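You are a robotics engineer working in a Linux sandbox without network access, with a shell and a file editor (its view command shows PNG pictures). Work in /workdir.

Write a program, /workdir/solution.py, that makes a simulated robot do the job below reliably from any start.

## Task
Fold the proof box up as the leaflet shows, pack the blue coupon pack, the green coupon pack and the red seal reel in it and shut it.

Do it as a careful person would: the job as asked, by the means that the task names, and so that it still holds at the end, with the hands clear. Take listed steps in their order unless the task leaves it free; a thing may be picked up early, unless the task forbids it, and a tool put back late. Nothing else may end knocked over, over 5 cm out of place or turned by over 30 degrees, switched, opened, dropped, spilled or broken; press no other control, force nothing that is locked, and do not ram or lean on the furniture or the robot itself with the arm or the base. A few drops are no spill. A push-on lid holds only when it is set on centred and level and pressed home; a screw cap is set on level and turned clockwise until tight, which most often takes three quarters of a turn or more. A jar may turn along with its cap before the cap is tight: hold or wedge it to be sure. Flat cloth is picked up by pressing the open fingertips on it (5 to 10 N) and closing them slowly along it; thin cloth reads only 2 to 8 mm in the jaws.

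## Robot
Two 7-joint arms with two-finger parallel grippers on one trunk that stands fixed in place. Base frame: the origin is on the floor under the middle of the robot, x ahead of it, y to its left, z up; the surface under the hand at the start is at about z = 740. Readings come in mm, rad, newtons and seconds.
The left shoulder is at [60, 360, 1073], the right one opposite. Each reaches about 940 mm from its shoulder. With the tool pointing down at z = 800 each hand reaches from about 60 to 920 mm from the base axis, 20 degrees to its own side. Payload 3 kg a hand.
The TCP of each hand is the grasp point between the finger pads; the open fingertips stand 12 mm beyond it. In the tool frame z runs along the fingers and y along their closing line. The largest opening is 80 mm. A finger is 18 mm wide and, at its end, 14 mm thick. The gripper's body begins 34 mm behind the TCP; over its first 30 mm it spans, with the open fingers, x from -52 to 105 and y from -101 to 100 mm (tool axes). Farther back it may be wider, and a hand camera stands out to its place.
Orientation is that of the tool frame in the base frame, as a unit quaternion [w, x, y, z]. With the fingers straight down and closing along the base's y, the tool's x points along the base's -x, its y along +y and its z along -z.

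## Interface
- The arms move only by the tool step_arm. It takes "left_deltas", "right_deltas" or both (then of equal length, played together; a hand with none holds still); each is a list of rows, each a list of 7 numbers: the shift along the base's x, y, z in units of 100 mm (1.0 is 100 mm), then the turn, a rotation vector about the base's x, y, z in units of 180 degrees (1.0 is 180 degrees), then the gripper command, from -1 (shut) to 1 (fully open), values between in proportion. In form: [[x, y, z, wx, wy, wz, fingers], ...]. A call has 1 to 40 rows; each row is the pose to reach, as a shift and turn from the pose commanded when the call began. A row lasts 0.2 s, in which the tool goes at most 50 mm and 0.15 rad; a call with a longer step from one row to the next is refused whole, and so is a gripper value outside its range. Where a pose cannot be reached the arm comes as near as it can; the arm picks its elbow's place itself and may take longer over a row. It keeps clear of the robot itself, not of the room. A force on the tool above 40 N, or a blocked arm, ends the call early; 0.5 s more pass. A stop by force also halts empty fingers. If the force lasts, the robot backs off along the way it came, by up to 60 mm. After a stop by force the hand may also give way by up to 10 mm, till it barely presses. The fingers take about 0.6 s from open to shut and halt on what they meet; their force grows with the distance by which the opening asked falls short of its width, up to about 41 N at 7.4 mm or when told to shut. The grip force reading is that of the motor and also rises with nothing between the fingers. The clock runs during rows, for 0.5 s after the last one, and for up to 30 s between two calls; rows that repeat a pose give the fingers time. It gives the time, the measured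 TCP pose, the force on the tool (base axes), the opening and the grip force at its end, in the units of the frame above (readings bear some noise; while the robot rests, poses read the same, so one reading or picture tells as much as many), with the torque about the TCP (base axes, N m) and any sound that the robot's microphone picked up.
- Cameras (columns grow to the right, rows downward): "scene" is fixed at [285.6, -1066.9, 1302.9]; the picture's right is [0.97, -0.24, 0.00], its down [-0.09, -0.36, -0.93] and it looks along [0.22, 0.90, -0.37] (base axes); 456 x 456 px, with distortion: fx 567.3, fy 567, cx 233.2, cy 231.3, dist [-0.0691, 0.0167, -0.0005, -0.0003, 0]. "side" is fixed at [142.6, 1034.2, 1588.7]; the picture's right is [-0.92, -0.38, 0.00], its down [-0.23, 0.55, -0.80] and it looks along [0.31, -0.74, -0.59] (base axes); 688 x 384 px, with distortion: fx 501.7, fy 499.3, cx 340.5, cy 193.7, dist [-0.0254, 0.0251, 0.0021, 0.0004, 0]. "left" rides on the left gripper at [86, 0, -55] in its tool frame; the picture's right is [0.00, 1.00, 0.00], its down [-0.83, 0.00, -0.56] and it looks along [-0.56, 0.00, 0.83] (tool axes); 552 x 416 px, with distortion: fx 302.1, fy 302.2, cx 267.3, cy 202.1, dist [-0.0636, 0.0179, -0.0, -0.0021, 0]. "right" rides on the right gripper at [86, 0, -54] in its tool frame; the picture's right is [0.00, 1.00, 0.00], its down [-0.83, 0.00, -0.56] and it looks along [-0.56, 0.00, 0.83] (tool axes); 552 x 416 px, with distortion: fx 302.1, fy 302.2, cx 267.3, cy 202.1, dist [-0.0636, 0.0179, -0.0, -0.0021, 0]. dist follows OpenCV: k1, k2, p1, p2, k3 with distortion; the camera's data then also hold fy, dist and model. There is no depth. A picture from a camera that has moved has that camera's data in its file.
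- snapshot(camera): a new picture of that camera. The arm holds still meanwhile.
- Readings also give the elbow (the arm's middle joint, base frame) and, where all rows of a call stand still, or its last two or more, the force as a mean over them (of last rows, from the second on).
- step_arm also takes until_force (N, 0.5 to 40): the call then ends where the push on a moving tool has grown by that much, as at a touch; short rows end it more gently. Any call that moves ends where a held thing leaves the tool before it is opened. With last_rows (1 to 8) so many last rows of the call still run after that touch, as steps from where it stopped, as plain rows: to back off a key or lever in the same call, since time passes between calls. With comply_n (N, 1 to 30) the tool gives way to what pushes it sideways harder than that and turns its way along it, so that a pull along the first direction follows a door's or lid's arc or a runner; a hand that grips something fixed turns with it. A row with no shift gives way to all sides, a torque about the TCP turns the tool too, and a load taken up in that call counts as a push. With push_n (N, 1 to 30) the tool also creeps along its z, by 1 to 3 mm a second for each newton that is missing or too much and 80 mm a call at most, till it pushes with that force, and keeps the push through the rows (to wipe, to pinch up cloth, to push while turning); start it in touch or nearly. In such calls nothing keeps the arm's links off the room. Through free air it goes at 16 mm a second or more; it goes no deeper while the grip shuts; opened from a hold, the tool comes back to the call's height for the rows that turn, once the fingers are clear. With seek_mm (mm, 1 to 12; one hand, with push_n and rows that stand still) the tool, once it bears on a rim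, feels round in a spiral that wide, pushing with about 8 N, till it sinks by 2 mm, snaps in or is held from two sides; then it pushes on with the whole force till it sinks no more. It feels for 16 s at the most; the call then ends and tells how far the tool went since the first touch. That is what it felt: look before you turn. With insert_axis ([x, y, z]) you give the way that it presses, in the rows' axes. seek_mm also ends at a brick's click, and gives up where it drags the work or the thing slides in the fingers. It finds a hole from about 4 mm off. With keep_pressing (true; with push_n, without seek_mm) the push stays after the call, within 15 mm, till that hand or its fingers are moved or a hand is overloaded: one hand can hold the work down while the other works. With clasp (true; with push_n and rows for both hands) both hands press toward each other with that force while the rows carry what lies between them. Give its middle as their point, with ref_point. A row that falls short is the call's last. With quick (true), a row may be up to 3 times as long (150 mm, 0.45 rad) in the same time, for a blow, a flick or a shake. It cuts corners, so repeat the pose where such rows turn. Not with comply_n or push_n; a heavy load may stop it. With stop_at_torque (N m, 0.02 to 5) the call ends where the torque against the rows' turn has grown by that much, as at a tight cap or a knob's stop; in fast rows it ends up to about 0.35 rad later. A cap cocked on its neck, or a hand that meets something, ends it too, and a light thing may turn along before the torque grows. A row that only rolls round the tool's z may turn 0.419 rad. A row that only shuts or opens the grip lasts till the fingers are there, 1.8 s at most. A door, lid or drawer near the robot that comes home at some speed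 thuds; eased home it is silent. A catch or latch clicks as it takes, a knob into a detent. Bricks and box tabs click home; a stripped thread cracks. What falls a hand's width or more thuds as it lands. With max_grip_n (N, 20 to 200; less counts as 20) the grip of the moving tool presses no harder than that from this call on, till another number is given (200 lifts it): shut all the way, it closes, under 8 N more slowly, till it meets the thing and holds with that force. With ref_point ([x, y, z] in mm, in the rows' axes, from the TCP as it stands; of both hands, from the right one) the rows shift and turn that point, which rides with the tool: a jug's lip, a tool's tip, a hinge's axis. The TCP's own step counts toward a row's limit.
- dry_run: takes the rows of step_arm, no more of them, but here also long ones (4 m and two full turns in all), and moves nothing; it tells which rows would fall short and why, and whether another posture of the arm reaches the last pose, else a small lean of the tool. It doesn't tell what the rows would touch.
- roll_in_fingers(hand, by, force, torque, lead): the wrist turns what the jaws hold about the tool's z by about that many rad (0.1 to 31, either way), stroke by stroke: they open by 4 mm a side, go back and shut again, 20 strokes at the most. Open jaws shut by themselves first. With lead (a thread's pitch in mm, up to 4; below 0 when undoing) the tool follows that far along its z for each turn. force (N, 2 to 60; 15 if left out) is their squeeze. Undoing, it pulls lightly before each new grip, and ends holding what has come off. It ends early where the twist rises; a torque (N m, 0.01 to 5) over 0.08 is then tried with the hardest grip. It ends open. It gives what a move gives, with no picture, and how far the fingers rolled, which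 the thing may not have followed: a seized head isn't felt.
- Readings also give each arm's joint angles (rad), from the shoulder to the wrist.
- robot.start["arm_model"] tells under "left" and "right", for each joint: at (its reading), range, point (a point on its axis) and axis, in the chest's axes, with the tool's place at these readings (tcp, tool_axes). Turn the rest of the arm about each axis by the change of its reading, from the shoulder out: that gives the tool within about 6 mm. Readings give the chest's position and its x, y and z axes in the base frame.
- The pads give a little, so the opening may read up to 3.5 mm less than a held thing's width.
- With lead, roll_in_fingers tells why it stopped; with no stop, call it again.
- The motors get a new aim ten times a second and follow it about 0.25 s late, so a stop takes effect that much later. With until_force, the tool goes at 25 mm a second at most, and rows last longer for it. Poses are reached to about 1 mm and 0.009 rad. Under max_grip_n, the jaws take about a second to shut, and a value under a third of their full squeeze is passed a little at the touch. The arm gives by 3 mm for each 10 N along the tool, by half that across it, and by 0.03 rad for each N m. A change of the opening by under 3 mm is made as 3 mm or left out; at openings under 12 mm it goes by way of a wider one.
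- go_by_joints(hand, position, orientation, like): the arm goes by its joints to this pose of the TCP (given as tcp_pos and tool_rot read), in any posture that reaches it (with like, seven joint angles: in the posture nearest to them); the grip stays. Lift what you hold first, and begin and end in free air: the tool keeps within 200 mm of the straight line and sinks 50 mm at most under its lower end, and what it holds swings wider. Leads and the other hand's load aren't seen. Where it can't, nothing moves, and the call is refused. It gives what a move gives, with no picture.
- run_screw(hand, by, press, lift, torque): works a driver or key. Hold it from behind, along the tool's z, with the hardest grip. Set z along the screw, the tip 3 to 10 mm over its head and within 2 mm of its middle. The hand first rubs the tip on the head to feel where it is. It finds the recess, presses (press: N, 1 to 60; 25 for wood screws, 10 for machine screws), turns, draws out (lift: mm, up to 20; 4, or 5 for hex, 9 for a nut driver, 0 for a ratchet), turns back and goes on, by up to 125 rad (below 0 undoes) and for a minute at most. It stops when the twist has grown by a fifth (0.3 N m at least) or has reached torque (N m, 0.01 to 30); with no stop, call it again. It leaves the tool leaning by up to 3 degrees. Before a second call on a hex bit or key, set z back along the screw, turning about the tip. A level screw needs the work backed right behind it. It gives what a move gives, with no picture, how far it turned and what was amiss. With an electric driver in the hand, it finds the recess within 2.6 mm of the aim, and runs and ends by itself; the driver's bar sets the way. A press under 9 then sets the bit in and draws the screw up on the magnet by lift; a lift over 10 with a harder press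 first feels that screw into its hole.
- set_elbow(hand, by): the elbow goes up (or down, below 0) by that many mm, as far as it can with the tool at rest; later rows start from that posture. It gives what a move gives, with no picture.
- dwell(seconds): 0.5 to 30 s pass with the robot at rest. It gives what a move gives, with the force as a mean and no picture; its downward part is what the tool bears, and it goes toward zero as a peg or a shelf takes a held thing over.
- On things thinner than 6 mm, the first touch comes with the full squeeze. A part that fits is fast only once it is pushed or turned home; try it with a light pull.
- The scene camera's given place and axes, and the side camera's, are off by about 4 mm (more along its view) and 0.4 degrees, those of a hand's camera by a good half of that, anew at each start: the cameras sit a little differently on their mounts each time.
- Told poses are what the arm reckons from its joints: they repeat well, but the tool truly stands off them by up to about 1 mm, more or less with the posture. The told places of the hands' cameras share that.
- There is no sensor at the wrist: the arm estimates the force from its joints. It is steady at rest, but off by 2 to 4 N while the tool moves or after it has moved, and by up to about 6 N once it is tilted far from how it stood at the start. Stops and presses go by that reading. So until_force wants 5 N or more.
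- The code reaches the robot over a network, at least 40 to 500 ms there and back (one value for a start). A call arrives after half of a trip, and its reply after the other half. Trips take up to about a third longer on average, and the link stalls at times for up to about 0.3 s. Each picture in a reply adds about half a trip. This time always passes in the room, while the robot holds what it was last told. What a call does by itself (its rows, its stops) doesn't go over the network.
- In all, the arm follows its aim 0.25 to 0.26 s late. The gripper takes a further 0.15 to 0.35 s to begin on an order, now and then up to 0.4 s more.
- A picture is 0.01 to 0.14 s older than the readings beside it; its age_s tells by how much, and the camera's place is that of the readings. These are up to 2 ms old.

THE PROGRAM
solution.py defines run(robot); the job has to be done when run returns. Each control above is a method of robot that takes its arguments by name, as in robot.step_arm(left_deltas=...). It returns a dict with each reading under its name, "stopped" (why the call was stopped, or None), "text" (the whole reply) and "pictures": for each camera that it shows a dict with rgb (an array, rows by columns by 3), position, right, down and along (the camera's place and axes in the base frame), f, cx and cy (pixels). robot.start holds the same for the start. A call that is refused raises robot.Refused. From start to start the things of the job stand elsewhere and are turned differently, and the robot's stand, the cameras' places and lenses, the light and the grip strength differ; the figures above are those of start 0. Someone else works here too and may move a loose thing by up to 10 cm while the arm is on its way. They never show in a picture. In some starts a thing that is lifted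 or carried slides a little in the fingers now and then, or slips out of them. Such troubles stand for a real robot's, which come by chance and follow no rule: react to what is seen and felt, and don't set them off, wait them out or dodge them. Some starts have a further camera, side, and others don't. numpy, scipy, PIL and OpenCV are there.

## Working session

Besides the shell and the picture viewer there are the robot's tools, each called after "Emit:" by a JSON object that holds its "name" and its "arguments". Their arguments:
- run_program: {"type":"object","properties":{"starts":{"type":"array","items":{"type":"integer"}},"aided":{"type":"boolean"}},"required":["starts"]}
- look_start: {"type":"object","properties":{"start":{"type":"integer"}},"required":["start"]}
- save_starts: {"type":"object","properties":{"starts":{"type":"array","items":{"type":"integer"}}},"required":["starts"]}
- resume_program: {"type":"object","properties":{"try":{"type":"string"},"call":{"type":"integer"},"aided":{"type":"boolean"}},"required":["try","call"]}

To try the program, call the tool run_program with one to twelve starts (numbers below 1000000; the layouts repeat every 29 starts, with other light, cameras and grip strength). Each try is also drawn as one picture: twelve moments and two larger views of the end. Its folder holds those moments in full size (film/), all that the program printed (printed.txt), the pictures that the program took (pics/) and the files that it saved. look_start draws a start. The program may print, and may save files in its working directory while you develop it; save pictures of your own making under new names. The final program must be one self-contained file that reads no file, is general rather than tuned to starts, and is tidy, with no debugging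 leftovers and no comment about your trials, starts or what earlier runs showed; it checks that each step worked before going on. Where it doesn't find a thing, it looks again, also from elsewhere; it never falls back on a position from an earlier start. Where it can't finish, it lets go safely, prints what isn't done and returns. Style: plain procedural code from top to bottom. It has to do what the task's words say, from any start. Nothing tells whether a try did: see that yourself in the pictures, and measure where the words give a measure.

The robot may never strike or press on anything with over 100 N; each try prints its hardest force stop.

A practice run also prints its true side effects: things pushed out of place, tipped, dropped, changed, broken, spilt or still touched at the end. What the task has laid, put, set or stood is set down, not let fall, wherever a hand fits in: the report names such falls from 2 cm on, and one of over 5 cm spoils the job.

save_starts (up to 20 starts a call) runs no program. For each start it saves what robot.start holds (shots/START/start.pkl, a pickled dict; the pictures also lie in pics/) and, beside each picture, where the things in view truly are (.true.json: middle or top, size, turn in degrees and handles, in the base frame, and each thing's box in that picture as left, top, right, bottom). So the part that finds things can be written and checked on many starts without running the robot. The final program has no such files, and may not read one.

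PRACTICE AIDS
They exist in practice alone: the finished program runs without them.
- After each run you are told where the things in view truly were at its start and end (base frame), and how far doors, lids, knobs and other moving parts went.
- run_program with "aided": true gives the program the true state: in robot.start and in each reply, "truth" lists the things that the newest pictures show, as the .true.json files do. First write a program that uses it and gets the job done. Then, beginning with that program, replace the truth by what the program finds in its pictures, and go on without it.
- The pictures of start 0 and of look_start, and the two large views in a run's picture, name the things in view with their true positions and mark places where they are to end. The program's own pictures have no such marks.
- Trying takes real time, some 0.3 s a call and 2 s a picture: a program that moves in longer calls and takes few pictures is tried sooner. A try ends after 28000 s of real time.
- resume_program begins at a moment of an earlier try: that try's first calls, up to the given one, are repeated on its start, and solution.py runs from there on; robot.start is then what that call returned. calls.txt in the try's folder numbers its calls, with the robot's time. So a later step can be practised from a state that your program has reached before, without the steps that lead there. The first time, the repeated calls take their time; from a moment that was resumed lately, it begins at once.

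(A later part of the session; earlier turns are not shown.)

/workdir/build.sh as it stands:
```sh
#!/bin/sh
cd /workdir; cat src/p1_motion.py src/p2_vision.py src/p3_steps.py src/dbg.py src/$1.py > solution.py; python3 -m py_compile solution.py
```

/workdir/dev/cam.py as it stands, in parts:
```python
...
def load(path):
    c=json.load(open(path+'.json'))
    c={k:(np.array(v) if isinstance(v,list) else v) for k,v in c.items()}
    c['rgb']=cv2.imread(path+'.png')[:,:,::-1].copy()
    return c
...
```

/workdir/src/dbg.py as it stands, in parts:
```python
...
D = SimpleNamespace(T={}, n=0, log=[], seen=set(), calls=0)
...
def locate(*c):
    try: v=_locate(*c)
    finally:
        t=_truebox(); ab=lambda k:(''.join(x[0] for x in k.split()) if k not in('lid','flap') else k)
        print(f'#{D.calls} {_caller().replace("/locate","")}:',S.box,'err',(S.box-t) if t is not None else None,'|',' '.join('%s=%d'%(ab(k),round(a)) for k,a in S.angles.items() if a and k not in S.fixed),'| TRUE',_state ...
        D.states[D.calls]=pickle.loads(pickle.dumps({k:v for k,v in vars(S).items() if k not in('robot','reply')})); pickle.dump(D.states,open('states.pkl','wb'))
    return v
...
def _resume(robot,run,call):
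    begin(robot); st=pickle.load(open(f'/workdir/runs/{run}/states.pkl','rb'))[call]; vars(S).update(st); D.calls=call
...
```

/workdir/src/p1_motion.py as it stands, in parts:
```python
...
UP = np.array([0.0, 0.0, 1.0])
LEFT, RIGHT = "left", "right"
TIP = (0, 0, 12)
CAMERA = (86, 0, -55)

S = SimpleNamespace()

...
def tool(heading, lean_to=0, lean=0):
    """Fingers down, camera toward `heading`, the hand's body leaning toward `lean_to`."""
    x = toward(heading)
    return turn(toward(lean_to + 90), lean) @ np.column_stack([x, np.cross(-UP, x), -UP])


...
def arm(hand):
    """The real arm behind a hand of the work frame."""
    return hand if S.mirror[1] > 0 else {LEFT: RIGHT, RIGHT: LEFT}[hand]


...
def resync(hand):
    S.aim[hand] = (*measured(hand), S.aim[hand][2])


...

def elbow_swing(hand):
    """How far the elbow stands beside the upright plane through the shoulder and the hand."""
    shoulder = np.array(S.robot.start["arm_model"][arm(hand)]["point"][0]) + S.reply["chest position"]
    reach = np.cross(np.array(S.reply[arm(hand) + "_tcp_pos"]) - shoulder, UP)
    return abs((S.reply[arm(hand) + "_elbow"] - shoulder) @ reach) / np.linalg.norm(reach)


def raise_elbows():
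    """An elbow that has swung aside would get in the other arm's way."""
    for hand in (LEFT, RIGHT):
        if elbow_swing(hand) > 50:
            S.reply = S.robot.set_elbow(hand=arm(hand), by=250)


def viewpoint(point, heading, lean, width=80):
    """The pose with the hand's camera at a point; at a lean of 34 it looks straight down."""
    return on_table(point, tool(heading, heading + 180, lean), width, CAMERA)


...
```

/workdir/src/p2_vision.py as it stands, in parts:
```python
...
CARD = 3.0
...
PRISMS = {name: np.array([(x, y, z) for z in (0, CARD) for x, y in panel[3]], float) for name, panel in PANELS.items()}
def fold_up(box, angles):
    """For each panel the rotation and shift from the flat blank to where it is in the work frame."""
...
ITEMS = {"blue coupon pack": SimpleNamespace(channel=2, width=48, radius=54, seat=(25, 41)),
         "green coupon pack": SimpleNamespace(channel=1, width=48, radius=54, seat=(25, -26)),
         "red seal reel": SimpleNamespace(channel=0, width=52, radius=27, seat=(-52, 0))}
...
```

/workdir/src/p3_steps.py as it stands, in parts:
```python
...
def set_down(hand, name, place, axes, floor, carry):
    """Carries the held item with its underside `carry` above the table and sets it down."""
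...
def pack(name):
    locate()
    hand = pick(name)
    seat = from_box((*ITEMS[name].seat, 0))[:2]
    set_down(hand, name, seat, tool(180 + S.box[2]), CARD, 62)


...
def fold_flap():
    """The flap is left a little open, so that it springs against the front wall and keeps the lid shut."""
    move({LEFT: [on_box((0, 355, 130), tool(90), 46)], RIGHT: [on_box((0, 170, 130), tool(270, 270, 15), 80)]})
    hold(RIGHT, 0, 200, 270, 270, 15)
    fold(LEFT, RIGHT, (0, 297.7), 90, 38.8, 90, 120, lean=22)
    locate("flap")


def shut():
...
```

```bash
cd /workdir && cat src/dbg.py; echo ------; cat src/t2.py; echo ------; cat src/t3.py; echo -----; cat src/t4.py; echo ----; cat dev/off.py; echo ----; cat dev/m.py; ls runs | tail; nproc; free -g
```

```text
# ---------------------------------------------------------------- DEBUG (not part of the final file)
import pickle, traceback, sys
np.set_printoptions(suppress=True, precision=1, linewidth=150)
D = SimpleNamespace(T={}, n=0, log=[], seen=set(), calls=0)
def _caller():
    names=[f.name for f in traceback.extract_stack() if f.filename==__file__ and not f.name.startswith('_') and f.name not in('run','move','go','touch','step_arm','snapshot','dwell','<module>','<lambda>','<listcomp>','<dictcomp>','attempt','call','look','look_with_both','overlook')]
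    return '/'.join(names[-3:])
class _Proxy:
    def __init__(s, robot): s.r=robot; s.start=dict(robot.start); s.start.setdefault('arm_model',{'left':{'point':[[60,360,0]]},'right':{'point':[[60,-360,0]]}}); s.Refused=robot.Refused; s._note(robot.start)
    def _note(s, r):
        if r.get('truth'):
            D.seen=set()
            for t in r['truth']:
                n=t['name'].replace('proof box ',''); D.T[n]=t; D.seen.add(n)
    def __getattr__(s, name):
        def call(**kw):
            r=getattr(s.r,name)(**kw); s._note(r); D.calls+=1
            if name=='snapshot':
                D.n+=1
                pic={k:v for k,v in r['pictures'][kw['camera']].items() if k!='rgb'}
                D.log.append(dict(call=D.calls,cam=kw['camera'],pic=pic,truth=r.get('truth'),who=_caller(),mirror=S.mirror[1],box=np.array(S.box),angles=dict(getattr(S,'angles',{})),
                                  reply={k:v for k,v in S.reply.items() if k not in('pictures','truth','text','arm_model')}))
                pickle.dump(D.log,open('log.pkl','wb'))
            elif name=='step_arm':
                extra=[l for l in r['text'].split('\n') if not l.startswith(('time','left_','right_','chest','stopped','left joints','right joints','stops so far','truth'))]
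                bad='out of reach' in r['text'] or (r['stopped'] and 'as much' not in r['stopped'])
                if bad or any('thud' in l or 'click' in l for l in extra):
                    print(f"  #{D.calls} [{r['time']:.0f}] {_caller()}", (r['stopped'] or '')[:100], *[l[:160] for l in extra], *[(h[0],np.array(r[h+'_tcp_pos']).round().tolist(),r[h+'_force']) for h in ('left','right') if h+'_deltas' in kw])
            if name!='snapshot' and name!='dry_run' and 'left_elbow' in r:
                S.reply=r
                for h in (LEFT,RIGHT):
                    e=elbow_swing(h)
                    if abs(e-D.sw.get(h,0))>70: print(f'  #{D.calls} {_caller()} {name} {h} elbow swing {e:.0f}',r[arm(h)+'_joint angles']); D.sw[h]=e
            return r
        return call
_PIV={'right side':(91.5,0),'left side':(-91.5,0),'front wall':(0,-86.5),'back wall':(0,86.5)}
def _truebox():
    T={n:D.T[n] for n in D.seen}; m=S.mirror[1]
    P=[(0,0)] if 'proof box' in T else []; Q=[T['proof box']['centre'][:2]] if P else []
    for n in _PIV:
        if n in T: P.append(_PIV[n]); Q.append(T[n]['pivot'][:2])
    if 'lid' in T and abs(T.get('back wall',{'now':9})['now'])<3: P.append((0,134.5)); Q.append(T['lid']['pivot'][:2])
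    if 'lid flap' in T and abs(T['lid flap']['pivot'][2]-741.5)<8: P.append((0,297.7)); Q.append(T['lid flap']['pivot'][:2])
    if len(P)<3: return None
    P=np.array(P,float)@[1,1j]; Q=np.array(Q,float)@[1,1j]
    e=np.sum((Q-Q.mean())*np.conj(P-P.mean())); e/=abs(e); o=Q.mean()-e*P.mean(); yaw=np.degrees(np.angle(e))
    if m<0: yaw=(180-yaw+180)%360-180
    return np.array([o.real,o.imag*m,yaw])
def _state():
    return ' '.join((''.join(x[0] for x in k.split()) if k!='lid' else k)+'=%d'%round(t['now']) for k,t in sorted(D.T.items()) if 'now' in t and k in D.seen and abs(t['now'])>0.6)
_begin=begin
def begin(robot): _begin(_Proxy(robot))

_locate=locate
def locate(*c):
    try: v=_locate(*c)
    finally:
        t=_truebox(); ab=lambda k:(''.join(x[0] for x in k.split()) if k not in('lid','flap') else k)
        print(f'#{D.calls} {_caller().replace("/locate","")}:',S.box,'err',(S.box-t) if t is not None else None,'|',' '.join('%s=%d'%(ab(k),round(a)) for k,a in S.angles.items() if a and k not in S.fixed),'| TRUE',_state())
        D.states[D.calls]=pickle.loads(pickle.dumps({k:v for k,v in vars(S).items() if k not in('robot','reply')})); pickle.dump(D.states,open('states.pkl','wb'))
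    return v
D.states={}; D.sw={}
def _resume(robot,run,call):
    begin(robot); st=pickle.load(open(f'/workdir/runs/{run}/states.pkl','rb'))[call]; vars(S).update(st); D.calls=call
def _peek(h,tag=''):
    look(h); print('  peek',D.calls,tag,_truebox(),_state(),'tilt',D.T['proof box']['tilt'],force(LEFT),force(RIGHT))
------
def setup(robot):
    begin(robot); S.angles={n:0. for n in PANELS}; S.fixed=set(); S.latched=False
def run(robot):
    setup(robot)
    views=find_box_anew()
    if abs(S.box[2])>90:
        set_mirror(-1); views=find_box_anew()
    S.box=fit_box(views,S.box,S.angles,calibrate=True)[0]
    S.places={n:search_item(views,n) for n in ITEMS}; S.edge=table_edge(views); S.clutter=clutter(views); S.goal=work_pose()
    print(S.box,S.goal,S.edge,S.places)
    try:
        for n in ITEMS:
            if in_the_way(n): park(n); print('parked',n,S.places[n],D.T.get(n,{}).get('centre'))
        locate()
        for k in range(4):
            if not lies_well(): slide_box()
        calibrate_cameras(); print(S.mount); locate()
        fold_side('near side'); fold_side('far side'); fold_ears(); print(ears_out())
        raise_front(); roll_front(); print('latched',S.latched)
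        fold_back_wall(); fold_wing('near wing'); fold_wing('far wing'); fold_flap()
        for n in ITEMS: pack(n)
        locate(); shut()
    except Trouble as e:
        print('TROUBLE',D.calls,e); print([(f.name,f.lineno) for f in traceback.extract_tb(e.__traceback__)]); robot.snapshot(camera='scene')
------
def run(robot):
    _resume(robot,'057_start22',227)
    try:
        locate(); fold_wing('near wing'); fold_wing('far wing'); fold_flap()
        for n in ITEMS: pack(n)
        locate(); shut()
    except Trouble as e:
        print('TROUBLE',D.calls,e); print([(f.name,f.lineno) for f in traceback.extract_tb(e.__traceback__)]); robot.snapshot(camera='scene')
-----
import re
def dry(ways):
    n=max(map(len,ways.values()))
    r=S.robot.dry_run(**{h+'_deltas':[row_for(h,p) for p in w+w[-1:]*(n-len(w))] for h,w in ways.items()})
    return r['text']
def run(robot):
    begin(robot)
    for x0 in (400,500,570):
        S.box=np.array([x0,0,0.]); move({LEFT:[viewpoint((x0-55,130,310),180,15)],RIGHT:[viewpoint((x0-55,-130,310),180,15)]})
        for sign in (-1,1):
            out=90-90*sign; res=[]
            for y,m in ((90,20),(114,0),(114,20),(135,0),(135,20)):
                hand,holder=(LEFT,RIGHT) if sign>0 else (RIGHT,LEFT); aside={LEFT:130,RIGHT:-130}
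                H=tool(180,out+180,20); at=(9*sign,0,12); d={RIGHT:m,LEFT:0}
                hw=[on_box((-sign*50+d[holder],y+aside[holder],130),H,60),on_box((-sign*50+d[holder],y,80),H,60),on_box((-sign*40+d[holder],y,3),H,60,at)]
                f=lambda X,z,l,dy=0: on_box((sign*X+d[hand],y+dy,z),tool(180,out,l),46)
                fw=[f(132,130,12,aside[hand]),f(132,60,12),f(132,60,12),f(143,45,0),f(143,0,0),f(130,17,0),f(118,24,9),f(110,28,18),f(97,36,24),f(66,18,28),f(120,32,20),f(135,80,20)]
                t=dry({hand:fw,holder:hw})
                mm=re.findall(r'row (\d+): ([^;]*); short by ([\d.]+)',t)
                res.append((y,m,sorted({(int(a),b[-9:],round(float(c))) for a,b,c in mm})[:3] if mm else ('ok' if 'short' not in t else t[:200])))
            print(x0,sign,res)
----
# offline helpers: exec the program parts, rebuild views from a run's log
import pickle,glob,os,sys,time,json
for f in ('p1_motion','p2_vision','p3_steps'):
    if os.path.exists(f'/workdir/src/{f}.py'): exec(open(f'/workdir/src/{f}.py').read())
np.set_printoptions(suppress=True,precision=1,linewidth=170)
def rundir(n,s=None): return glob.glob(f'/workdir/runs/{n:03d}_start{s if s is not None else "*"}')[0]
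def reset(m=1):
    S.mirror=np.array([1.,m,1.]); S.mount={LEFT:np.zeros(6),RIGHT:np.zeros(6)}; S.grey={}; S.box=np.zeros(3)
def loadlog(d):
    log=pickle.load(open(d+'/log.pkl','rb'))
    fs=sorted((f for f in glob.glob(d+'/pics/*.png') if not os.path.basename(f).startswith('000') and 'scene' not in f),key=lambda f:int(os.path.basename(f).split('_')[0]))
    for e,f in zip(log,fs[-len(log):]): e['file']=f
    return log
def mkview(e,colour=True):
    S.reply=e['reply']; shot=dict(e['pic'],rgb=cv2.imread(e['file'])[:,:,::-1]); h=arm(e['cam'])
    v=view_from(shot,e['cam'],(*measured(h),opening(h)))
    if e['cam'] not in S.grey: S.grey[e['cam']]=commonest_tint(v)
    return coloured(v)
NAMES={'front wall':'front wall','wall top':'wall top','inner wall':'inner wall','back wall':'back wall','lid':'lid','flap':'lid flap'}
def truthof(es):
    T={}
    for e in es:
        for t in e['truth'] or []: T[t['name'].replace('proof box ','')]=t
    return T
PIV={'right side':(91.5,0),'left side':(-91.5,0),'front wall':(0,-86.5),'back wall':(0,86.5)}
def tbox(T):
    m=S.mirror[1]
    P=[(0,0)] if 'proof box' in T else []; Q=[T['proof box']['centre'][:2]] if P else []
    for n in PIV:
        if n in T: P.append(PIV[n]); Q.append(T[n]['pivot'][:2])
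    if 'lid' in T and abs(T.get('back wall',{'now':9})['now'])<3: P.append((0,134.5)); Q.append(T['lid']['pivot'][:2])
    if 'lid flap' in T and abs(T['lid flap']['pivot'][2]-741.5)<8: P.append((0,297.7)); Q.append(T['lid flap']['pivot'][:2])
    if len(P)<3: return np.full(3,np.nan)
    P=np.array(P,float)@[1,1j]; Q=np.array(Q,float)@[1,1j]
    e=np.sum((Q-Q.mean())*np.conj(P-P.mean())); e/=abs(e); o=Q.mean()-e*P.mean(); yaw=np.degrees(np.angle(e))
    if m<0: yaw=(180-yaw+180)%360-180
    return np.array([o.real,o.imag*m,yaw])
def tangles(T):
    a={n:0. for n in PANELS}
    for n,k in NAMES.items():
        if k in T: a[n]=T[k]['now']
    for s,k in zip(('near','far'),('left','right')[::int(S.mirror[1])]):
        for n,q in (('side','side'),('front ear','front ear'),('back ear','back ear'),('wing','lid wing')):
            if f'{k} {q}' in T: a[f'{s} {n}']=T[f'{k} {q}']['now']
    return a
FLAT={n:0. for n in PANELS}
def draw(v,box,angles,sc=2):
    im=np.clip(v.rgb[...,::-1]*min(2,125/np.median(v.rgb)),0,255).astype(np.uint8); im[v.clear==0]//=2
    im=cv2.resize(im,None,fx=sc,fy=sc,interpolation=cv2.INTER_CUBIC)
    pl=fold_up(box,angles); e=edges_seen(v,pl,4)
    for n,(R,t) in pl.items():
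        P=PRISMS[n][len(PRISMS[n])//2:]@R.T+t
        Q=np.concatenate([a+(b-a)*np.linspace(0,1,8)[:,None] for a,b in zip(P,np.roll(P,-1,0))])
        cv2.polylines(im,[np.int32(((pixels(v,Q)+.5)*sc-.5)*16)],True,(255,255,0),1,cv2.LINE_AA,4)
    for p in through_lens(v,e.target): cv2.circle(im,tuple(np.int32((p+.5)*sc)),2,(0,0,255),-1)
    return im[::-1,::-1]
----
import sys,glob,cv2,numpy as np,os
# usage: m.py cols scale spec...   spec = RUN[_start]:idx,a-b,...
cols=int(sys.argv[1]); sc=float(sys.argv[2]); fs=[]
for spec in sys.argv[3:]:
    r,idx=spec.split(':')
    if r=='last': ds=sorted(glob.glob('runs/*'))[-1:]
    elif '_' in r: a,b=r.split('_'); ds=glob.glob(f'runs/{int(a):03d}_start{b}')
    else: ds=sorted(glob.glob(f'runs/{int(r):03d}_*'))
    for d in ds:
        allf=sorted((f for f in glob.glob(d+'/pics/*.png') if not os.path.basename(f).startswith('000')),key=lambda f:int(os.path.basename(f).split('_')[0]))
        for a in idx.split(','):
            if a[0]=='c': fs+=glob.glob(d+f'/pics/{int(a[1:]):03d}_*.png')
            elif a[0]=='f': fs.append(sorted(glob.glob(d+'/film/*'))[int(a[1:])])
            elif '..' in a: i,j=a.split('..'); fs+=allf[int(i) if i else None:int(j) if j else None]
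            else: fs.append(allf[int(a)])
ims=[]
for f in fs:
    im=cv2.imread(f)
    if '_left' in f or '_right' in f: im=im[::-1,::-1]
    im=np.clip(im*min(2.0,125/max(1,np.median(im))),0,255).astype(np.uint8)
    im=cv2.resize(im,None,fx=sc,fy=sc,interpolation=cv2.INTER_CUBIC if sc>1 else cv2.INTER_AREA)
    cv2.putText(im,f.split('/')[1].split('start')[1]+':'+os.path.basename(f)[:-4],(4,16),0,0.5,(0,255,255),2); ims.append(im)
H=max(i.shape[0] for i in ims); Wd=max(i.shape[1] for i in ims)
rows=(len(ims)+cols-1)//cols
o=np.zeros((rows*H,cols*Wd,3),np.uint8)
for k,i in enumerate(ims): o[k//cols*H:k//cols*H+i.shape[0],k%cols*Wd:k%cols*Wd+i.shape[1]]=i
cv2.imwrite('dev/a.png',o); print(o.shape,len(ims))
054_start10
054_start23
054_start27
055_start22
056_start22
057_start22
058_start23
059_start23
060_start22
061_start22
2
               total        used        free      shared  buff/cache   available
Mem:               3           0           3           0           0           3
Swap:              0           0           0
```

```bash
cd /workdir && ls runs/057_start22 && cat runs/057_start22/printed.txt | cut -c1-260 && tail -50 runs/057_start22/calls.txt | cut -c1-200 && cat runs/061_start22/printed.txt | cut -c1-260
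```

```text
calls.txt
film
film.png
log.pkl
pics
printed.txt
solution.py
states.pkl
#194 locate: [ 506.7 -109.1    0.4] err [ 2.  -1.4  0.2] | ns=90 fs=91 | TRUE fw=89 iw=91 lfe=90 ls=89 rbe=87 rfe=90 rs=89 wt=88
  peek 216  [ 506.3 -110.1    0.6] fw=90 iw=91 lfe=91 ls=89 lid=39 lf=1 rfe=91 rs=89 wt=88 tilt 0 [0.4 0.8 0.6] [-3.8 -2.3 20.7]
#227 fold_back_wall: [ 507.7 -110.1    0.3] err [ 2.  -1.2  0.3] | bw=-1 lid=8 ns=89 fs=91 | TRUE fw=89 iw=91 lfe=90 ls=89 lid=4 lf=1 rbe=87 rfe=90 rs=89 wt=88
  #231 [369] fold_wing/fold_lengthwise/hold  left hand out of reach, approached as far as the arm can: row 3 (row 3: the arm would meet the other arm; short by 3.0 mm and 0.0 rad) ('l', [543.0, 118.0, 760.0], [0.4, -0.4, 1.1])
TROUBLE 231 a pose is out of reach
[('run', 1157), ('fold_wing', 878), ('fold_lengthwise', 861), ('hold', 772), ('touch', 164), ('go', 160), ('move', 155)]
183 296.9 s step_arm
184 297.0 s snapshot
185 297.2 s snapshot
186 299.2 s step_arm
187 299.3 s snapshot
188 299.5 s snapshot
189 300.9 s step_arm
190 301.1 s snapshot
191 301.2 s snapshot
192 303.1 s step_arm
193 303.1 s snapshot
194 303.3 s snapshot
195 307.3 s step_arm
196 308.5 s step_arm
197 309.5 s step_arm
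198 311.1 s step_arm
199 312.3 s step_arm
200 313.7 s step_arm
201 314.7 s step_arm
202 316.2 s step_arm
203 317.0 s step_arm
204 318.2 s step_arm
205 319.8 s step_arm
206 320.6 s step_arm
207 321.4 s step_arm
208 322.3 s step_arm
209 323.3 s step_arm
210 324.4 s step_arm
211 325.4 s step_arm
212 326.5 s step_arm
213 327.7 s step_arm
214 330.3 s step_arm
215 334.6 s step_arm
216 334.6 s snapshot
217 339.3 s step_arm
218 342.1 s step_arm
219 346.5 s step_arm
220 349.0 s step_arm
221 353.7 s dwell
222 354.7 s step_arm
223 356.1 s step_arm
224 357.2 s step_arm
225 360.6 s step_arm
226 360.8 s snapshot
227 360.9 s snapshot
228 364.3 s step_arm
229 366.4 s step_arm
230 367.4 s step_arm
231 368.6 s step_arm
232 368.7 s snapshot
  #228 locate/locate step_arm left elbow swing 196 [-1.433, -0.843, 1.663, 1.99, 0.874, 1.494, -0.122]
  #229 locate/locate/raise_elbows set_elbow left elbow swing 52 [-1.857, -0.274, 2.279, 2.051, 0.339, 1.182, 0.243]
#231 locate: [ 507.3 -109.7    0.3] err [ 1.6 -0.8  0.2] | bw=-1 lid=8 ns=90 fs=91 | TRUE fw=89 iw=91 ls=89 lid=4 lf=1 rbe=87 rfe=90 rs=89 wt=88
  #237 fold_lengthwise/fold/pry step_arm right elbow swing 79 [0.569, 0.648, 0.394, 2.114, -0.553, 0.461, 1.319]
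  #257 fold_wing/fold_lengthwise step_arm right elbow swing 3 [0.78, 0.08, 0.037, 2.592, -0.885, 0.333, 1.634]
#261 fold_wing/fold_lengthwise: [ 508.  -111.     0.6] err [ 0.3 -1.9  0.6] | bw=3 lid=6 ns=91 nw=98 fs=89 | TRUE fw=89 iw=91 llw=90 ls=89 lid=4 lf=1 rbe=87 rfe=90 rs=89 wt=88
  #267 fold_lengthwise/fold/pry step_arm left elbow swing 123 [-2.147, -0.908, 2.484, 1.777, 0.813, 0.757, -0.024]
#290 fold_wing/fold_lengthwise: [ 508.  -110.6    0.6] err [ 0.4 -2.   0.3] | bw=7 lid=1 ns=92 nw=98 fs=89 fw=92 | TRUE fw=89 iw=91 llw=89 ls=89 lid=4 lf=1 rbe=87 rfe=90 rlw=90 rs=89 wt=88
  #291 fold_flap step_arm left elbow swing 33 [-2.023, -0.131, 2.299, 2.531, 0.19, 0.534, -1.454]
  #296 fold_flap/fold/pry step_arm left elbow swing 171 [-1.887, -0.688, 2.309, 2.398, 1.169, 0.531, -2.059]
  #301 [472] fold_flap/fold/pry  left hand out of reach, approached as far as the arm can: row 3 (row 3: the arm would meet the other arm; short by 4.0 mm and 0.0 rad) ('l', [504.0, 242.0, 753.0], [0.4, 0.2, -1.2])
TROUBLE 301 a pose is out of reach
[('run', 1168), ('fold_flap', 1067), ('fold', 855), ('pry', 824), ('go', 160), ('move', 155)]
```

```bash
cd /workdir && python3 - <<'E'
import pickle
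for r in ('056_start22','057_start22','061_start22'):
    log=pickle.load(open(f'runs/{r}/log.pkl','rb'))
    print(r)
    last=None
    for e in log:
        j=(e['reply']['left_joint angles'],e['reply']['right_joint angles'])
        if j!=last: print(e['call'],e['who'][-30:],j[0],j[1])
        last=j
s=pickle.load(open('shots/0/start.pkl','rb'))
print(s['arm_model']['left'])
print(s['arm_model']['right'])
E
```

```text
056_start22
2 find_box_anew/survey [0.056, -0.361, -0.049, 2.339, -0.019, 1.25, 0.019] [0.014, -0.361, -0.012, 2.34, -0.003, 1.248, 0.0]
5 find_box_anew/survey [0.215, -0.103, 0.195, 2.075, 0.054, 1.248, 0.393] [0.175, -0.105, 0.234, 2.077, 0.059, 1.248, 0.382]
8 find_box_anew/survey [0.154, -0.134, 0.101, 2.103, 0.129, 1.646, 0.227] [0.113, -0.138, 0.14, 2.105, 0.134, 1.644, 0.225]
11 locate/locate [0.22, 0.134, 0.171, 2.122, 0.08, 1.131, 0.346] [0.229, 0.194, 0.244, 2.051, 0.079, 1.14, 0.433]
22 slide_box/locate/locate [0.311, 0.166, 0.175, 2.084, 0.101, 1.131, 0.435] [0.138, 0.101, 0.251, 2.171, 0.08, 1.115, 0.349]
25 calibrate_cameras [0.304, 0.168, 0.169, 2.08, 0.099, 1.134, 0.422] [0.143, 0.115, 0.255, 2.152, 0.079, 1.121, 0.36]
28 calibrate_cameras [0.236, -0.016, 0.195, 2.417, 0.007, 0.742, -1.143] [0.087, -0.061, 0.213, 2.473, 0.019, 0.731, -1.285]
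31 calibrate_cameras [0.248, 0.269, 0.171, 2.445, -0.103, 0.436, -1.063] [0.098, 0.234, 0.187, 2.505, -0.105, 0.407, -1.194]
35 locate/locate [0.344, 0.162, 0.131, 2.087, 0.106, 1.131, 0.415] [0.204, 0.11, 0.192, 2.157, 0.089, 1.115, 0.347]
66 fold_lengthwise/locate/locate [0.375, 0.164, 0.096, 2.084, 0.106, 1.133, 0.414] [0.211, 0.113, 0.187, 2.152, 0.089, 1.124, 0.354]
96 fold_lengthwise/locate/locate [0.321, 0.168, 0.148, 2.079, 0.112, 1.136, 0.407] [0.216, 0.119, 0.182, 2.149, 0.087, 1.115, 0.346]
130 fold_ears/locate/locate [0.312, 0.166, 0.162, 2.082, 0.096, 1.131, 0.428] [0.065, 0.126, 0.337, 2.147, 0.066, 1.117, 0.374]
158 raise_front/locate/locate [0.269, 0.168, 0.206, 2.082, 0.089, 1.127, 0.428] [0.002, 0.127, 0.398, 2.143, 0.061, 1.126, 0.374]
181 roll_front/locate/locate [0.274, 0.175, 0.199, 2.072, 0.091, 1.136, 0.428] [0.236, 0.126, 0.157, 2.138, 0.098, 1.129, 0.337]
057_start22
184 survey [0.051, -0.36, -0.047, 2.335, -0.01, 1.255, 0.003] [0.052, -0.36, -0.047, 2.335, -0.019, 1.251, 0.017]
187 survey [0.211, -0.101, 0.197, 2.073, 0.059, 1.253, 0.382] [0.213, -0.103, 0.197, 2.075, 0.054, 1.25, 0.391]
190 survey [0.148, -0.134, 0.105, 2.101, 0.136, 1.646, 0.225] [0.15, -0.133, 0.105, 2.1, 0.129, 1.648, 0.225]
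193 locate/locate [0.258, 0.175, 0.213, 2.073, 0.093, 1.136, 0.421] [0.22, 0.124, 0.178, 2.138, 0.082, 1.127, 0.358]
216 fold_back_wall [-0.087, 0.438, 0.871, 2.161, 0.417, 0.319, -1.269] [0.005, 0.379, 0.208, 2.396, 1.262, 0.642, -2.532]
226 fold_back_wall/locate/locate [-1.426, -0.843, 1.658, 1.998, 0.874, 1.492, -0.122] [0.211, 0.122, 0.183, 2.142, 0.082, 1.124, 0.356]
061_start22
230 locate/locate [-1.857, -0.274, 2.279, 2.051, 0.339, 1.182, 0.243] [0.211, 0.122, 0.182, 2.14, 0.08, 1.124, 0.351]
260 fold_lengthwise/locate/locate [-1.984, -0.236, 2.417, 2.058, 0.29, 1.168, 0.276] [0.49, 0.122, -0.106, 2.14, 0.126, 1.124, 0.318]
289 fold_lengthwise/locate/locate [-1.829, -0.283, 2.251, 2.049, 0.353, 1.185, 0.236] [0.414, 0.115, -0.03, 2.147, 0.11, 1.121, 0.319]
{'at': [0.10472, -0.21328, 0.08762, 2.59077, 0.02688, 0.76341, 0.17122], 'range': [[-2.86234, 2.86234], [-1.72788, 1.72788], [-2.86234, 2.86234], [0.10472, 3.03687], [-2.86234, 2.86234], [-0.57596, 3.12414], [-3.64774, 2.07694]], 'point': [[60.0, 360.0, 0.0], [60.0, 360.0, 0.0], [-6.5, 367.0, 308.8], [72.6, 351.4, 326.2], [392.6, 293.9, 105.8], [392.6, 293.9, 105.8], [479.3, 278.9, -1.2]], 'axis': [[0.0, 0.0, -1.0], [0.1045, 0.9945, 0.0], [0.2104, -0.0221, -0.9774], [0.1892, 0.9818, 0.0185], [-0.6813, 0.1177, 0.7225], [0.1701, 0.9854, -0.0001], [0.0, 0.0001, 1.0]], 'slides': [False, False, False, False, False, False, False], 'tcp': [479.3, 278.9, -101.2], 'tool_axes': [[-1.0, -0.0003, 0.0], [-0.0003, 1.0, -0.0001], [0.0, -0.0001, -1.0]]}
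{'at': [0.31521, 0.20857, 0.07627, 1.96262, -0.0192, 0.9704, 0.40055], 'range': [[-2.86234, 2.86234], [-1.72788, 1.72788], [-2.86234, 2.86234], [0.10472, 3.03687], [-2.86234, 2.86234], [-0.57596, 3.12414], [-3.64774, 2.07694]], 'point': [[60.0, -360.0, 0.0], [60.0, -360.0, 0.0], [122.2, -339.7, 309.2], [196.8, -308.8, 292.1], [532.1, -168.4, 143.5], [532.1, -168.4, 143.5], [613.2, -134.0, 36.6]], 'axis': [[0.0, 0.0, 1.0], [-0.3101, 0.9507, 0.0], [0.1968, 0.0642, 0.9783], [-0.3801, 0.9248, 0.0158], [0.7601, 0.3221, -0.5644], [-0.3902, 0.9207, -0.0001], [0.0008, 0.0002, -1.0]], 'slides': [False, False, False, False, False, False, False], 'tcp': [613.3, -134.0, -63.4], 'tool_axes': [[-1.0, -0.0003, -0.0008], [-0.0003, 1.0, 0.0002], [0.0008, 0.0002, -1.0]]}
```

```bash
cd /workdir && python3 - <<'E'
p='src/p1_motion.py'; s=open(p).read()
a=s.index('def elbow_swing'); b=s.index('def viewpoint')
s=s[:a]+'''def straighten_arms():
    """An arm that has wound itself up would swing its elbow into the other one's way."""
    for hand in (LEFT, RIGHT):
        side = arm(hand)
        joints = S.reply[side + "_joint angles"]
        if abs(joints[0] - joints[2]) > 0.6:
            try:
                S.reply = S.robot.go_by_joints(hand=side, position=S.reply[side + "_tcp_pos"],
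                                               orientation=S.reply[side + "_tool_rot"], like=EASY_POSTURE)
            except S.robot.Refused:
                S.reply = S.robot.set_elbow(hand=side, by=250)
            resync(hand)


'''+s[b:]
s=s.replace("CAMERA = (86, 0, -55)\n","CAMERA = (86, 0, -55)\nEASY_POSTURE = [0.2, 0.15, 0.2, 2.1, 0.1, 1.1, 0.4]\n")
open(p,'w').write(s)
p='src/p3_steps.py'; s=open(p).read()
s=s.replace("raise_elbows()","straighten_arms()")
open(p,'w').write(s)
p='src/dbg.py'; s=open(p).read()
s=s.replace("class _Proxy:","""def elbow_swing(hand):
    shoulder = np.array(S.robot.start["arm_model"][arm(hand)]["point"][0]) + S.reply["chest position"]
    reach = np.cross(np.array(S.reply[arm(hand) + "_tcp_pos"]) - shoulder, UP)
    return abs((S.reply[arm(hand) + "_elbow"] - shoulder) @ reach) / np.linalg.norm(reach)
class _Proxy:""")
s=s.replace("            if name!='snapshot' and name!='dry_run'","            if name=='go_by_joints': print(f'  #{D.calls} go_by_joints',kw['hand'],r[kw['hand']+'_joint angles'],r[kw['hand']+'_tcp_pos'],kw['position'],r['stopped'])\n            if name!='snapshot' and name!='dry_run'")
open(p,'w').write(s)
E
cat > src/t3.py <<'E'
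def run(robot):
    _resume(robot,'061_start22',290)
    try:
        locate(); fold_flap()
        for n in ITEMS: pack(n)
        locate(); shut()
    except Trouble as e:
        print('TROUBLE',D.calls,e); print([(f.name,f.lineno) for f in traceback.extract_tb(e.__traceback__)]); robot.snapshot(camera='scene')
E
./build.sh t3
```

```text
(no output)
```

Emit:
{"name": "resume_program", "arguments": {"try": "runs/061_start22", "call": 290, "aided": true}}

```text
start 22: the program ran to its end; ended at 547 s after 64 calls; force stops 0; side effects: none; picture: runs/062_start22/film.png
truly, at the start (base frame, mm): proof box middle [510.0, -61.0, 741.0], turned 1.0 degrees; blue coupon pack middle [430.0, 335.0, 750.0], turned 130.0 degrees; proof box inside top [510.0, -59.0, 743.0], turned 1.0 degrees; green coupon pack middle [722.0, 280.0, 750.0], turned 160.0 degrees; red seal reel middle [462.0, -420.0, 751.0], turned 150.0 degrees; leaflet middle [796.0, -174.0, 873.0], turned -97.0 degrees; proof box right front ear middle [627.0, -172.0, 741.0], turned to -0.0 degrees (shut 90.0, open 0.0); proof box inner wall middle [512.0, -226.0, 741.0], turned to 0.0 degrees (shut 90.0, open 0.0); proof box wall top middle [512.0, -199.0, 741.0], turned to -0.0 degrees (shut 90.0, open 0.0); proof box front wall middle [511.0, -172.0, 741.0], turned to -0.0 degrees (shut 90.0, open 0.0); proof box lid flap middle [506.0, 256.0, 741.0], turned to 0.0 degrees (shut 90.0, open 0.0); proof box lid middle [507.0, 155.0, 741.0], turned to 0.0 degrees (shut 90.0, open 0.0); proof box right side middle [626.0, -60.0, 741.0], turned to 0.0 degrees (shut 90.0, open 0.0); proof box left lid wing middle [402.0, 157.0, 741.0], turned to 0.0 degrees (shut 90.0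, open 0.0); proof box left front ear middle [396.0, -175.0, 741.0], turned to -0.0 degrees (shut 90.0, open 0.0); proof box right lid wing middle [613.0, 160.0, 741.0], turned to 0.0 degrees (shut 90.0, open 0.0)
truly, at the end (base frame, mm): proof box middle [541.0, -441.0, 741.0], turned -12.0 degrees; blue coupon pack middle [533.0, -70.0, 750.0], turned -179.0 degrees; proof box inside top [541.0, -439.0, 743.0], turned -12.0 degrees; green coupon pack middle [722.0, 280.0, 750.0], turned 160.0 degrees; red seal reel middle [450.0, -537.0, 751.0], turned 146.0 degrees; layer plate middle [480.0, 735.0, 758.0], turned -90.0 degrees; top plate middle [675.0, 735.0, 754.0], turned -90.0 degrees; proof box lid flap middle [601.0, -148.0, 788.0], turned to 71.4 degrees (shut 90.0, open 0.0)
truly, parts that move: proof box right front ear turns from 90 (shut) to 0 (open) degrees: -0 at the start, -0 to 89.6 on the way, 89.6 at the end; proof box inner wall turns from 90 (shut) to 0 (open) degrees: 0 at the start, 0 to 90.9 on the way, 90.9 at the end; proof box wall top turns from 90 (shut) to 0 (open) degrees: -0 at the start, -0 to 88.3 on the way, 88.2 at the end; proof box front wall turns from 90 (shut) to 0 (open) degrees: -0 at the start, -0 to 89.4 on the way, 89.4 at the end; proof box lid flap turns from 90 (shut) to 0 (open) degrees: 0 at the start, 0 to 122.7 on the way, 71.4 at the end; proof box lid turns from 90 (shut) to 0 (open) degrees: 0 at the start, 0 to 7.8 on the way, 4.1 at the end; proof box right side turns from 90 (shut) to 0 (open) degrees: 0 at the start, 0 to 89.2 on the way, 89.1 at the end; proof box left lid wing turns from 90 (shut) to 0 (open) degrees: 0 at the start, 0 to 152 on the way, 89.4 at the end
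  #292 go_by_joints left [0.227, 0.185, 0.251, 2.065, 0.087, 1.133, 0.426] [521.2, 104.2, 973.8] [521.6, 104.0, 973.8] None
#294 locate: [ 507.5 -110.7    0.6] err [-0.1 -2.   0.3] | bw=8 lid=1 ns=92 nw=98 fs=88 fw=92 | TRUE fw=89 iw=91 llw=89 ls=89 lid=4 lf=1 rbe=87 rfe=90 rlw=90 rs=89 wt=88
  #315 fold_flap/fold step_arm left elbow swing 130 [-0.461, 0.569, 0.698, 2.494, 0.14, 0.134, -1.55]
  #320 fold_flap/locate/locate step_arm left elbow swing 58 [-0.319, 0.26, 0.827, 2.063, -0.075, 1.134, 0.555]
  #321 go_by_joints left [0.236, 0.183, 0.243, 2.066, 0.079, 1.129, 0.443] [521.6, 104.6, 973.4] [521.5, 105.0, 973.2] None
#323 fold_flap: [ 507.9 -111.3    0.7] err [-0.5 -1.9  0.3] | bw=8 lid=0 flap=70 ns=92 nw=98 fs=88 fw=92 | TRUE fw=89 iw=91 llw=89 ls=89 lid=4 lf=71 rbe=87 rfe=90 rlw=90 rs=89 wt=88
#326 pack: [ 508.3 -111.4    0.7] err [-0.1 -2.1  0.3] | bw=7 lid=1 flap=69 ns=92 nw=98 fs=89 fw=91 | TRUE fw=89 iw=91 llw=89 ls=89 lid=4 lf=71 rbe=87 rfe=90 rlw=90 rs=89 wt=88
  #353 [547] pack/locate/locate  right hand out of reach, approached as far as the arm can: row 13 (row 13: the arm is stretched; short by 30.0 mm and 0.017 rad) ('l', [522.0, 567.0, 1004.0], [0.5, 0.4, -0.8]) ('r', [517.0, 231.0, 1009.0], [1.2, 1.4, -0.9])
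#353 pack: [446.  541.5 -90.9] err None | bw=7 lid=1 flap=69 ns=92 nw=98 fs=89 fw=91 | TRUE lf=71
TROUBLE 353 a pose is out of reach
[('run', 1175), ('pack', 702), ('locate', 1160), ('locate', 595), ('overlook', 587), ('look_with_both', 555), ('move', 156)]
```

View /workdir/runs/062_start22/film.png

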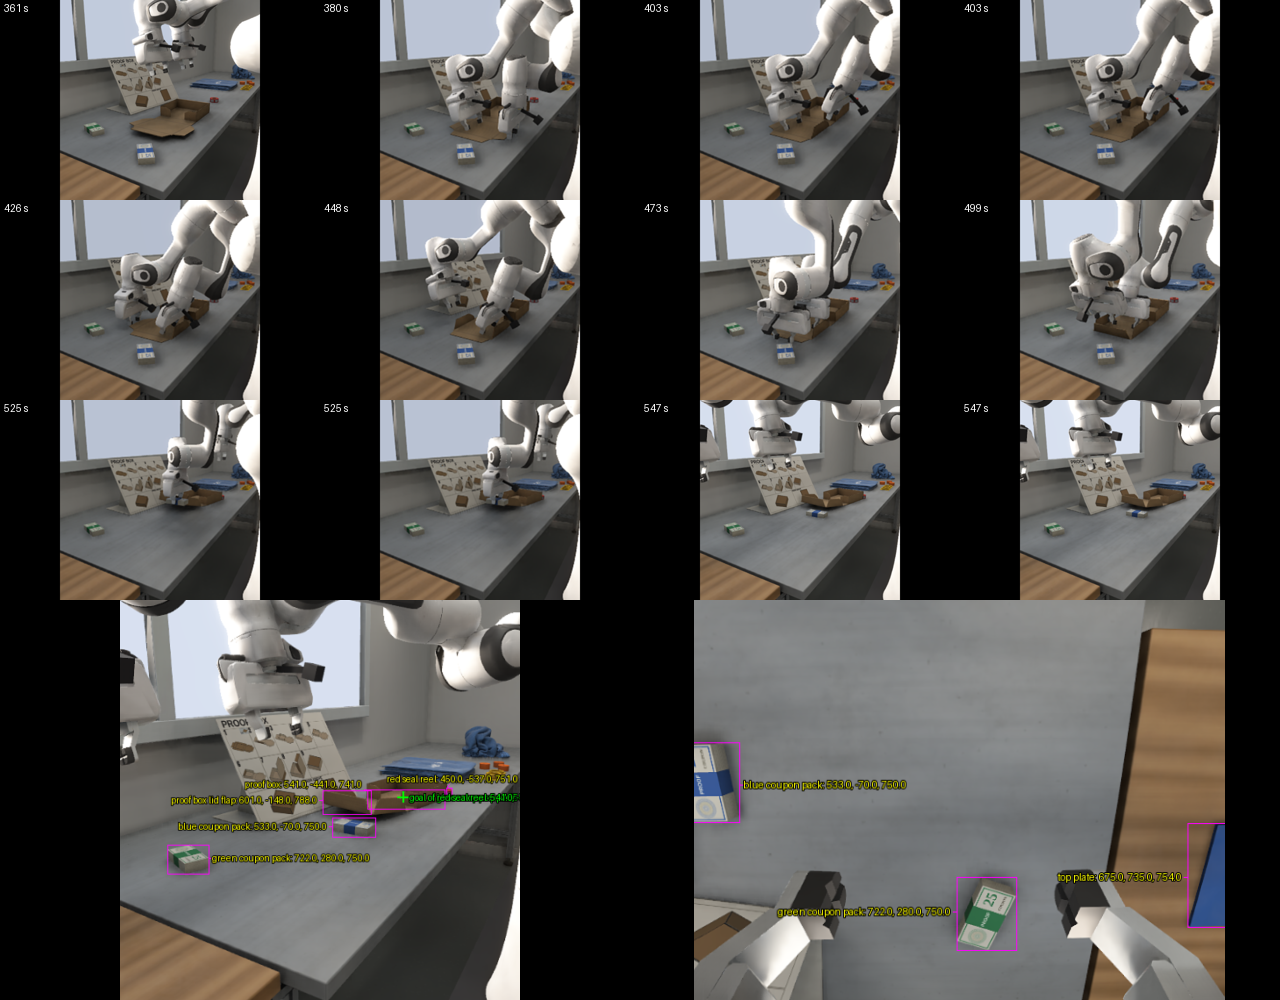

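```bash
cd /workdir && tail -32 runs/062_start22/calls.txt | tr '\n' ';'; ls runs/062_start22/pics | tail -22 | tr '\n' ' '
```

```text
323 507.2 s snapshot;324 508.5 s step_arm;325 508.6 s snapshot;326 508.8 s snapshot;327 511.4 s step_arm;328 513.6 s step_arm;329 513.7 s snapshot;330 516.5 s step_arm;331 516.6 s snapshot;332 518.1 s step_arm;333 520.7 s step_arm;334 521.9 s step_arm;335 525.5 s step_arm;336 526.7 s step_arm;337 528.9 s step_arm;338 530.5 s step_arm;339 532.1 s step_arm;340 533.1 s step_arm;341 535.5 s step_arm;342 535.6 s snapshot;343 535.7 s snapshot;344 538.2 s step_arm;345 538.3 s snapshot;346 538.5 s snapshot;347 540.5 s step_arm;348 540.6 s snapshot;349 540.8 s snapshot;350 542.2 s step_arm;351 542.3 s snapshot;352 542.5 s snapshot;353 546.7 s step_arm;354 546.8 s snapshot;376_left.json 376_left.png 378_left.json 378_left.png 390_left.json 390_left.png 391_right.json 391_right.png 393_left.json 393_left.png 394_right.json 394_right.png 396_left.json 396_left.png 397_right.json 397_right.png 399_left.json 399_left.png 400_right.json 400_right.png 402_scene.json 402_scene.png 
```

```bash
cd /workdir
python3 - <<'E'
p='src/p3_steps.py'; s=open(p).read()
s=s.replace('''    set_down(hand, name, seat, tool(180 + S.box[2]), CARD, 62)
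''','''    top = max((PRISMS[part] @ rotation.T + shift)[:, 2].max() for part, (rotation, shift) in fold_up(S.box, S.angles).items())
    set_down(hand, name, seat, tool(180 + S.box[2]), CARD, top + 18 if hand == LEFT else 66)
''')
open(p,'w').write(s)
E
cat > src/t3.py <<'E'
def run(robot):
    _resume(robot,'062_start22',326)
    try:
        for n in ITEMS: pack(n)
        locate(); print([(n,D.T[n]['centre']) for n in ITEMS]); shut()
    except Trouble as e:
        print('TROUBLE',D.calls,e); print([(f.name,f.lineno) for f in traceback.extract_tb(e.__traceback__)]); robot.snapshot(camera='scene')
E
./build.sh t3
```

```text
(no output)
```

Emit:
{"name": "resume_program", "arguments": {"try": "runs/062_start22", "call": 326, "aided": true}}

```text
start 22: the program ran to its end; ended at 543 s after 23 calls; force stops 0; side effects: none; picture: runs/063_start22/film.png
truly, at the start (base frame, mm): proof box middle [510.0, -61.0, 741.0], turned 1.0 degrees; blue coupon pack middle [430.0, 335.0, 750.0], turned 130.0 degrees; proof box inside top [510.0, -59.0, 743.0], turned 1.0 degrees; green coupon pack middle [722.0, 280.0, 750.0], turned 160.0 degrees; red seal reel middle [462.0, -420.0, 751.0], turned 150.0 degrees; leaflet middle [796.0, -174.0, 873.0], turned -97.0 degrees; proof box right front ear middle [627.0, -172.0, 741.0], turned to -0.0 degrees (shut 90.0, open 0.0); proof box inner wall middle [512.0, -226.0, 741.0], turned to 0.0 degrees (shut 90.0, open 0.0); proof box wall top middle [512.0, -199.0, 741.0], turned to -0.0 degrees (shut 90.0, open 0.0); proof box front wall middle [511.0, -172.0, 741.0], turned to -0.0 degrees (shut 90.0, open 0.0); proof box lid flap middle [506.0, 256.0, 741.0], turned to 0.0 degrees (shut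 90.0, open 0.0); proof box lid middle [507.0, 155.0, 741.0], turned to 0.0 degrees (shut 90.0, open 0.0); proof box right side middle [626.0, -60.0, 741.0], turned to 0.0 degrees (shut 90.0, open 0.0); proof box left lid wing middle [402.0, 157.0, 741.0], turned to 0.0 degrees (shut 90.0, open 0.0); proof box left front ear middle [396.0, -175.0, 741.0], turned to -0.0 degrees (shut 90.0, open 0.0); proof box right lid wing middle [613.0, 160.0, 741.0], turned to 0.0 degrees (shut 90.0, open 0.0)
truly, at the end (base frame, mm): proof box middle [508.0, -109.0, 741.0], turned 0.0 degrees; blue coupon pack middle [534.0, -70.0, 753.0], turned -179.0 degrees; proof box inside top [508.0, -108.0, 743.0], turned 0.0 degrees; green coupon pack middle [722.0, 280.0, 750.0], turned 160.0 degrees; red seal reel middle [462.0, -420.0, 751.0], turned 150.0 degrees; proof box right lid wing middle [594.0, 107.0, 774.0], turned to 89.9 degrees (shut 90.0, open 0.0); proof box lid flap middle [507.0, 191.0, 785.0], turned to 71.3 degrees (shut 90.0, open 0.0); proof box lid middle [507.0, 106.0, 755.0], turned to 4.3 degrees (shut 90.0, open 0.0); proof box wall top middle [509.0, -193.0, 790.0], turned to 88.2 degrees (shut 90.0, open 0.0); proof box front wall middle [509.0, -196.0, 766.0], turned to 89.4 degrees (shut 90.0, open 0.0); proof box inner wall middle [509.0, -189.0, 766.0], turned to 90.9 degrees (shut 90.0, open 0.0); proof box right back ear middle [573.0, -24.0, 766.0], turned to 86.7 degrees (shut 90.0, open 0.0); proof box right front ear middle [571.0, -193.0, 766.0], turned to 89.6 degrees (shut 90.0, open 0.0); proof box left lid wing middle [420.0, 107.0, 774.0], turned to 89.4 degrees (shut 90.0, open 0.0); proof box back wall middle [508.0, 1.0, 743.0],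 turned to 3.2 degrees (shut 90.0, open 0.0); proof box left side middle [416.0, -110.0, 766.0], turned to 89.1 degrees (shut 90.0, open 0.0)
truly, parts that move: proof box right front ear turns from 90 (shut) to 0 (open) degrees: -0 at the start, -0 to 89.6 on the way, 89.6 at the end; proof box inner wall turns from 90 (shut) to 0 (open) degrees: 0 at the start, 0 to 90.9 on the way, 90.9 at the end; proof box wall top turns from 90 (shut) to 0 (open) degrees: -0 at the start, -0 to 88.3 on the way, 88.2 at the end; proof box front wall turns from 90 (shut) to 0 (open) degrees: -0 at the start, -0 to 89.4 on the way, 89.4 at the end; proof box lid flap turns from 90 (shut) to 0 (open) degrees: 0 at the start, 0 to 122.7 on the way, 71.3 at the end; proof box lid turns from 90 (shut) to 0 (open) degrees: 0 at the start, 0 to 4.5 on the way, 4.3 at the end; proof box right side turns from 90 (shut) to 0 (open) degrees: 0 at the start, 0 to 89.1 on the way, 89.1 at the end; proof box left lid wing turns from 90 (shut) to 0 (open) degrees: 0 at the start, 0 to 89.4 on the way, 89.4 at the end
#329 pack: [ 507.8 -111.5    0.6] err [-0.5 -2.1  0.3] | bw=8 lid=0 flap=69 ns=92 nw=98 fs=88 fw=92 | TRUE fw=89 iw=91 llw=89 ls=89 lid=4 lf=71 rbe=87 rfe=90 rlw=90 rs=89 wt=88
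#346 pack: [ 508.4 -111.5    0.6] err [ 0.1 -2.1  0.2] | bw=7 lid=1 flap=69 ns=92 nw=97 fs=89 fw=91 | TRUE fw=89 iw=91 llw=89 ls=89 lid=4 lf=71 rbe=87 rfe=90 rlw=90 rs=89 wt=88
  #348 [543] pack/pick/sight_closely  left hand out of reach, approached as far as the arm can: row 8 (row 8: the arm is stretched; short by 31.0 mm and 0.035 rad) ('l', [737.0, 259.0, 867.0], [2.8, -1.3, -0.4])
TROUBLE 348 a pose is out of reach
[('run', 1175), ('pack', 703), ('pick', 672), ('sight_closely', 655), ('go', 161), ('move', 156)]
```

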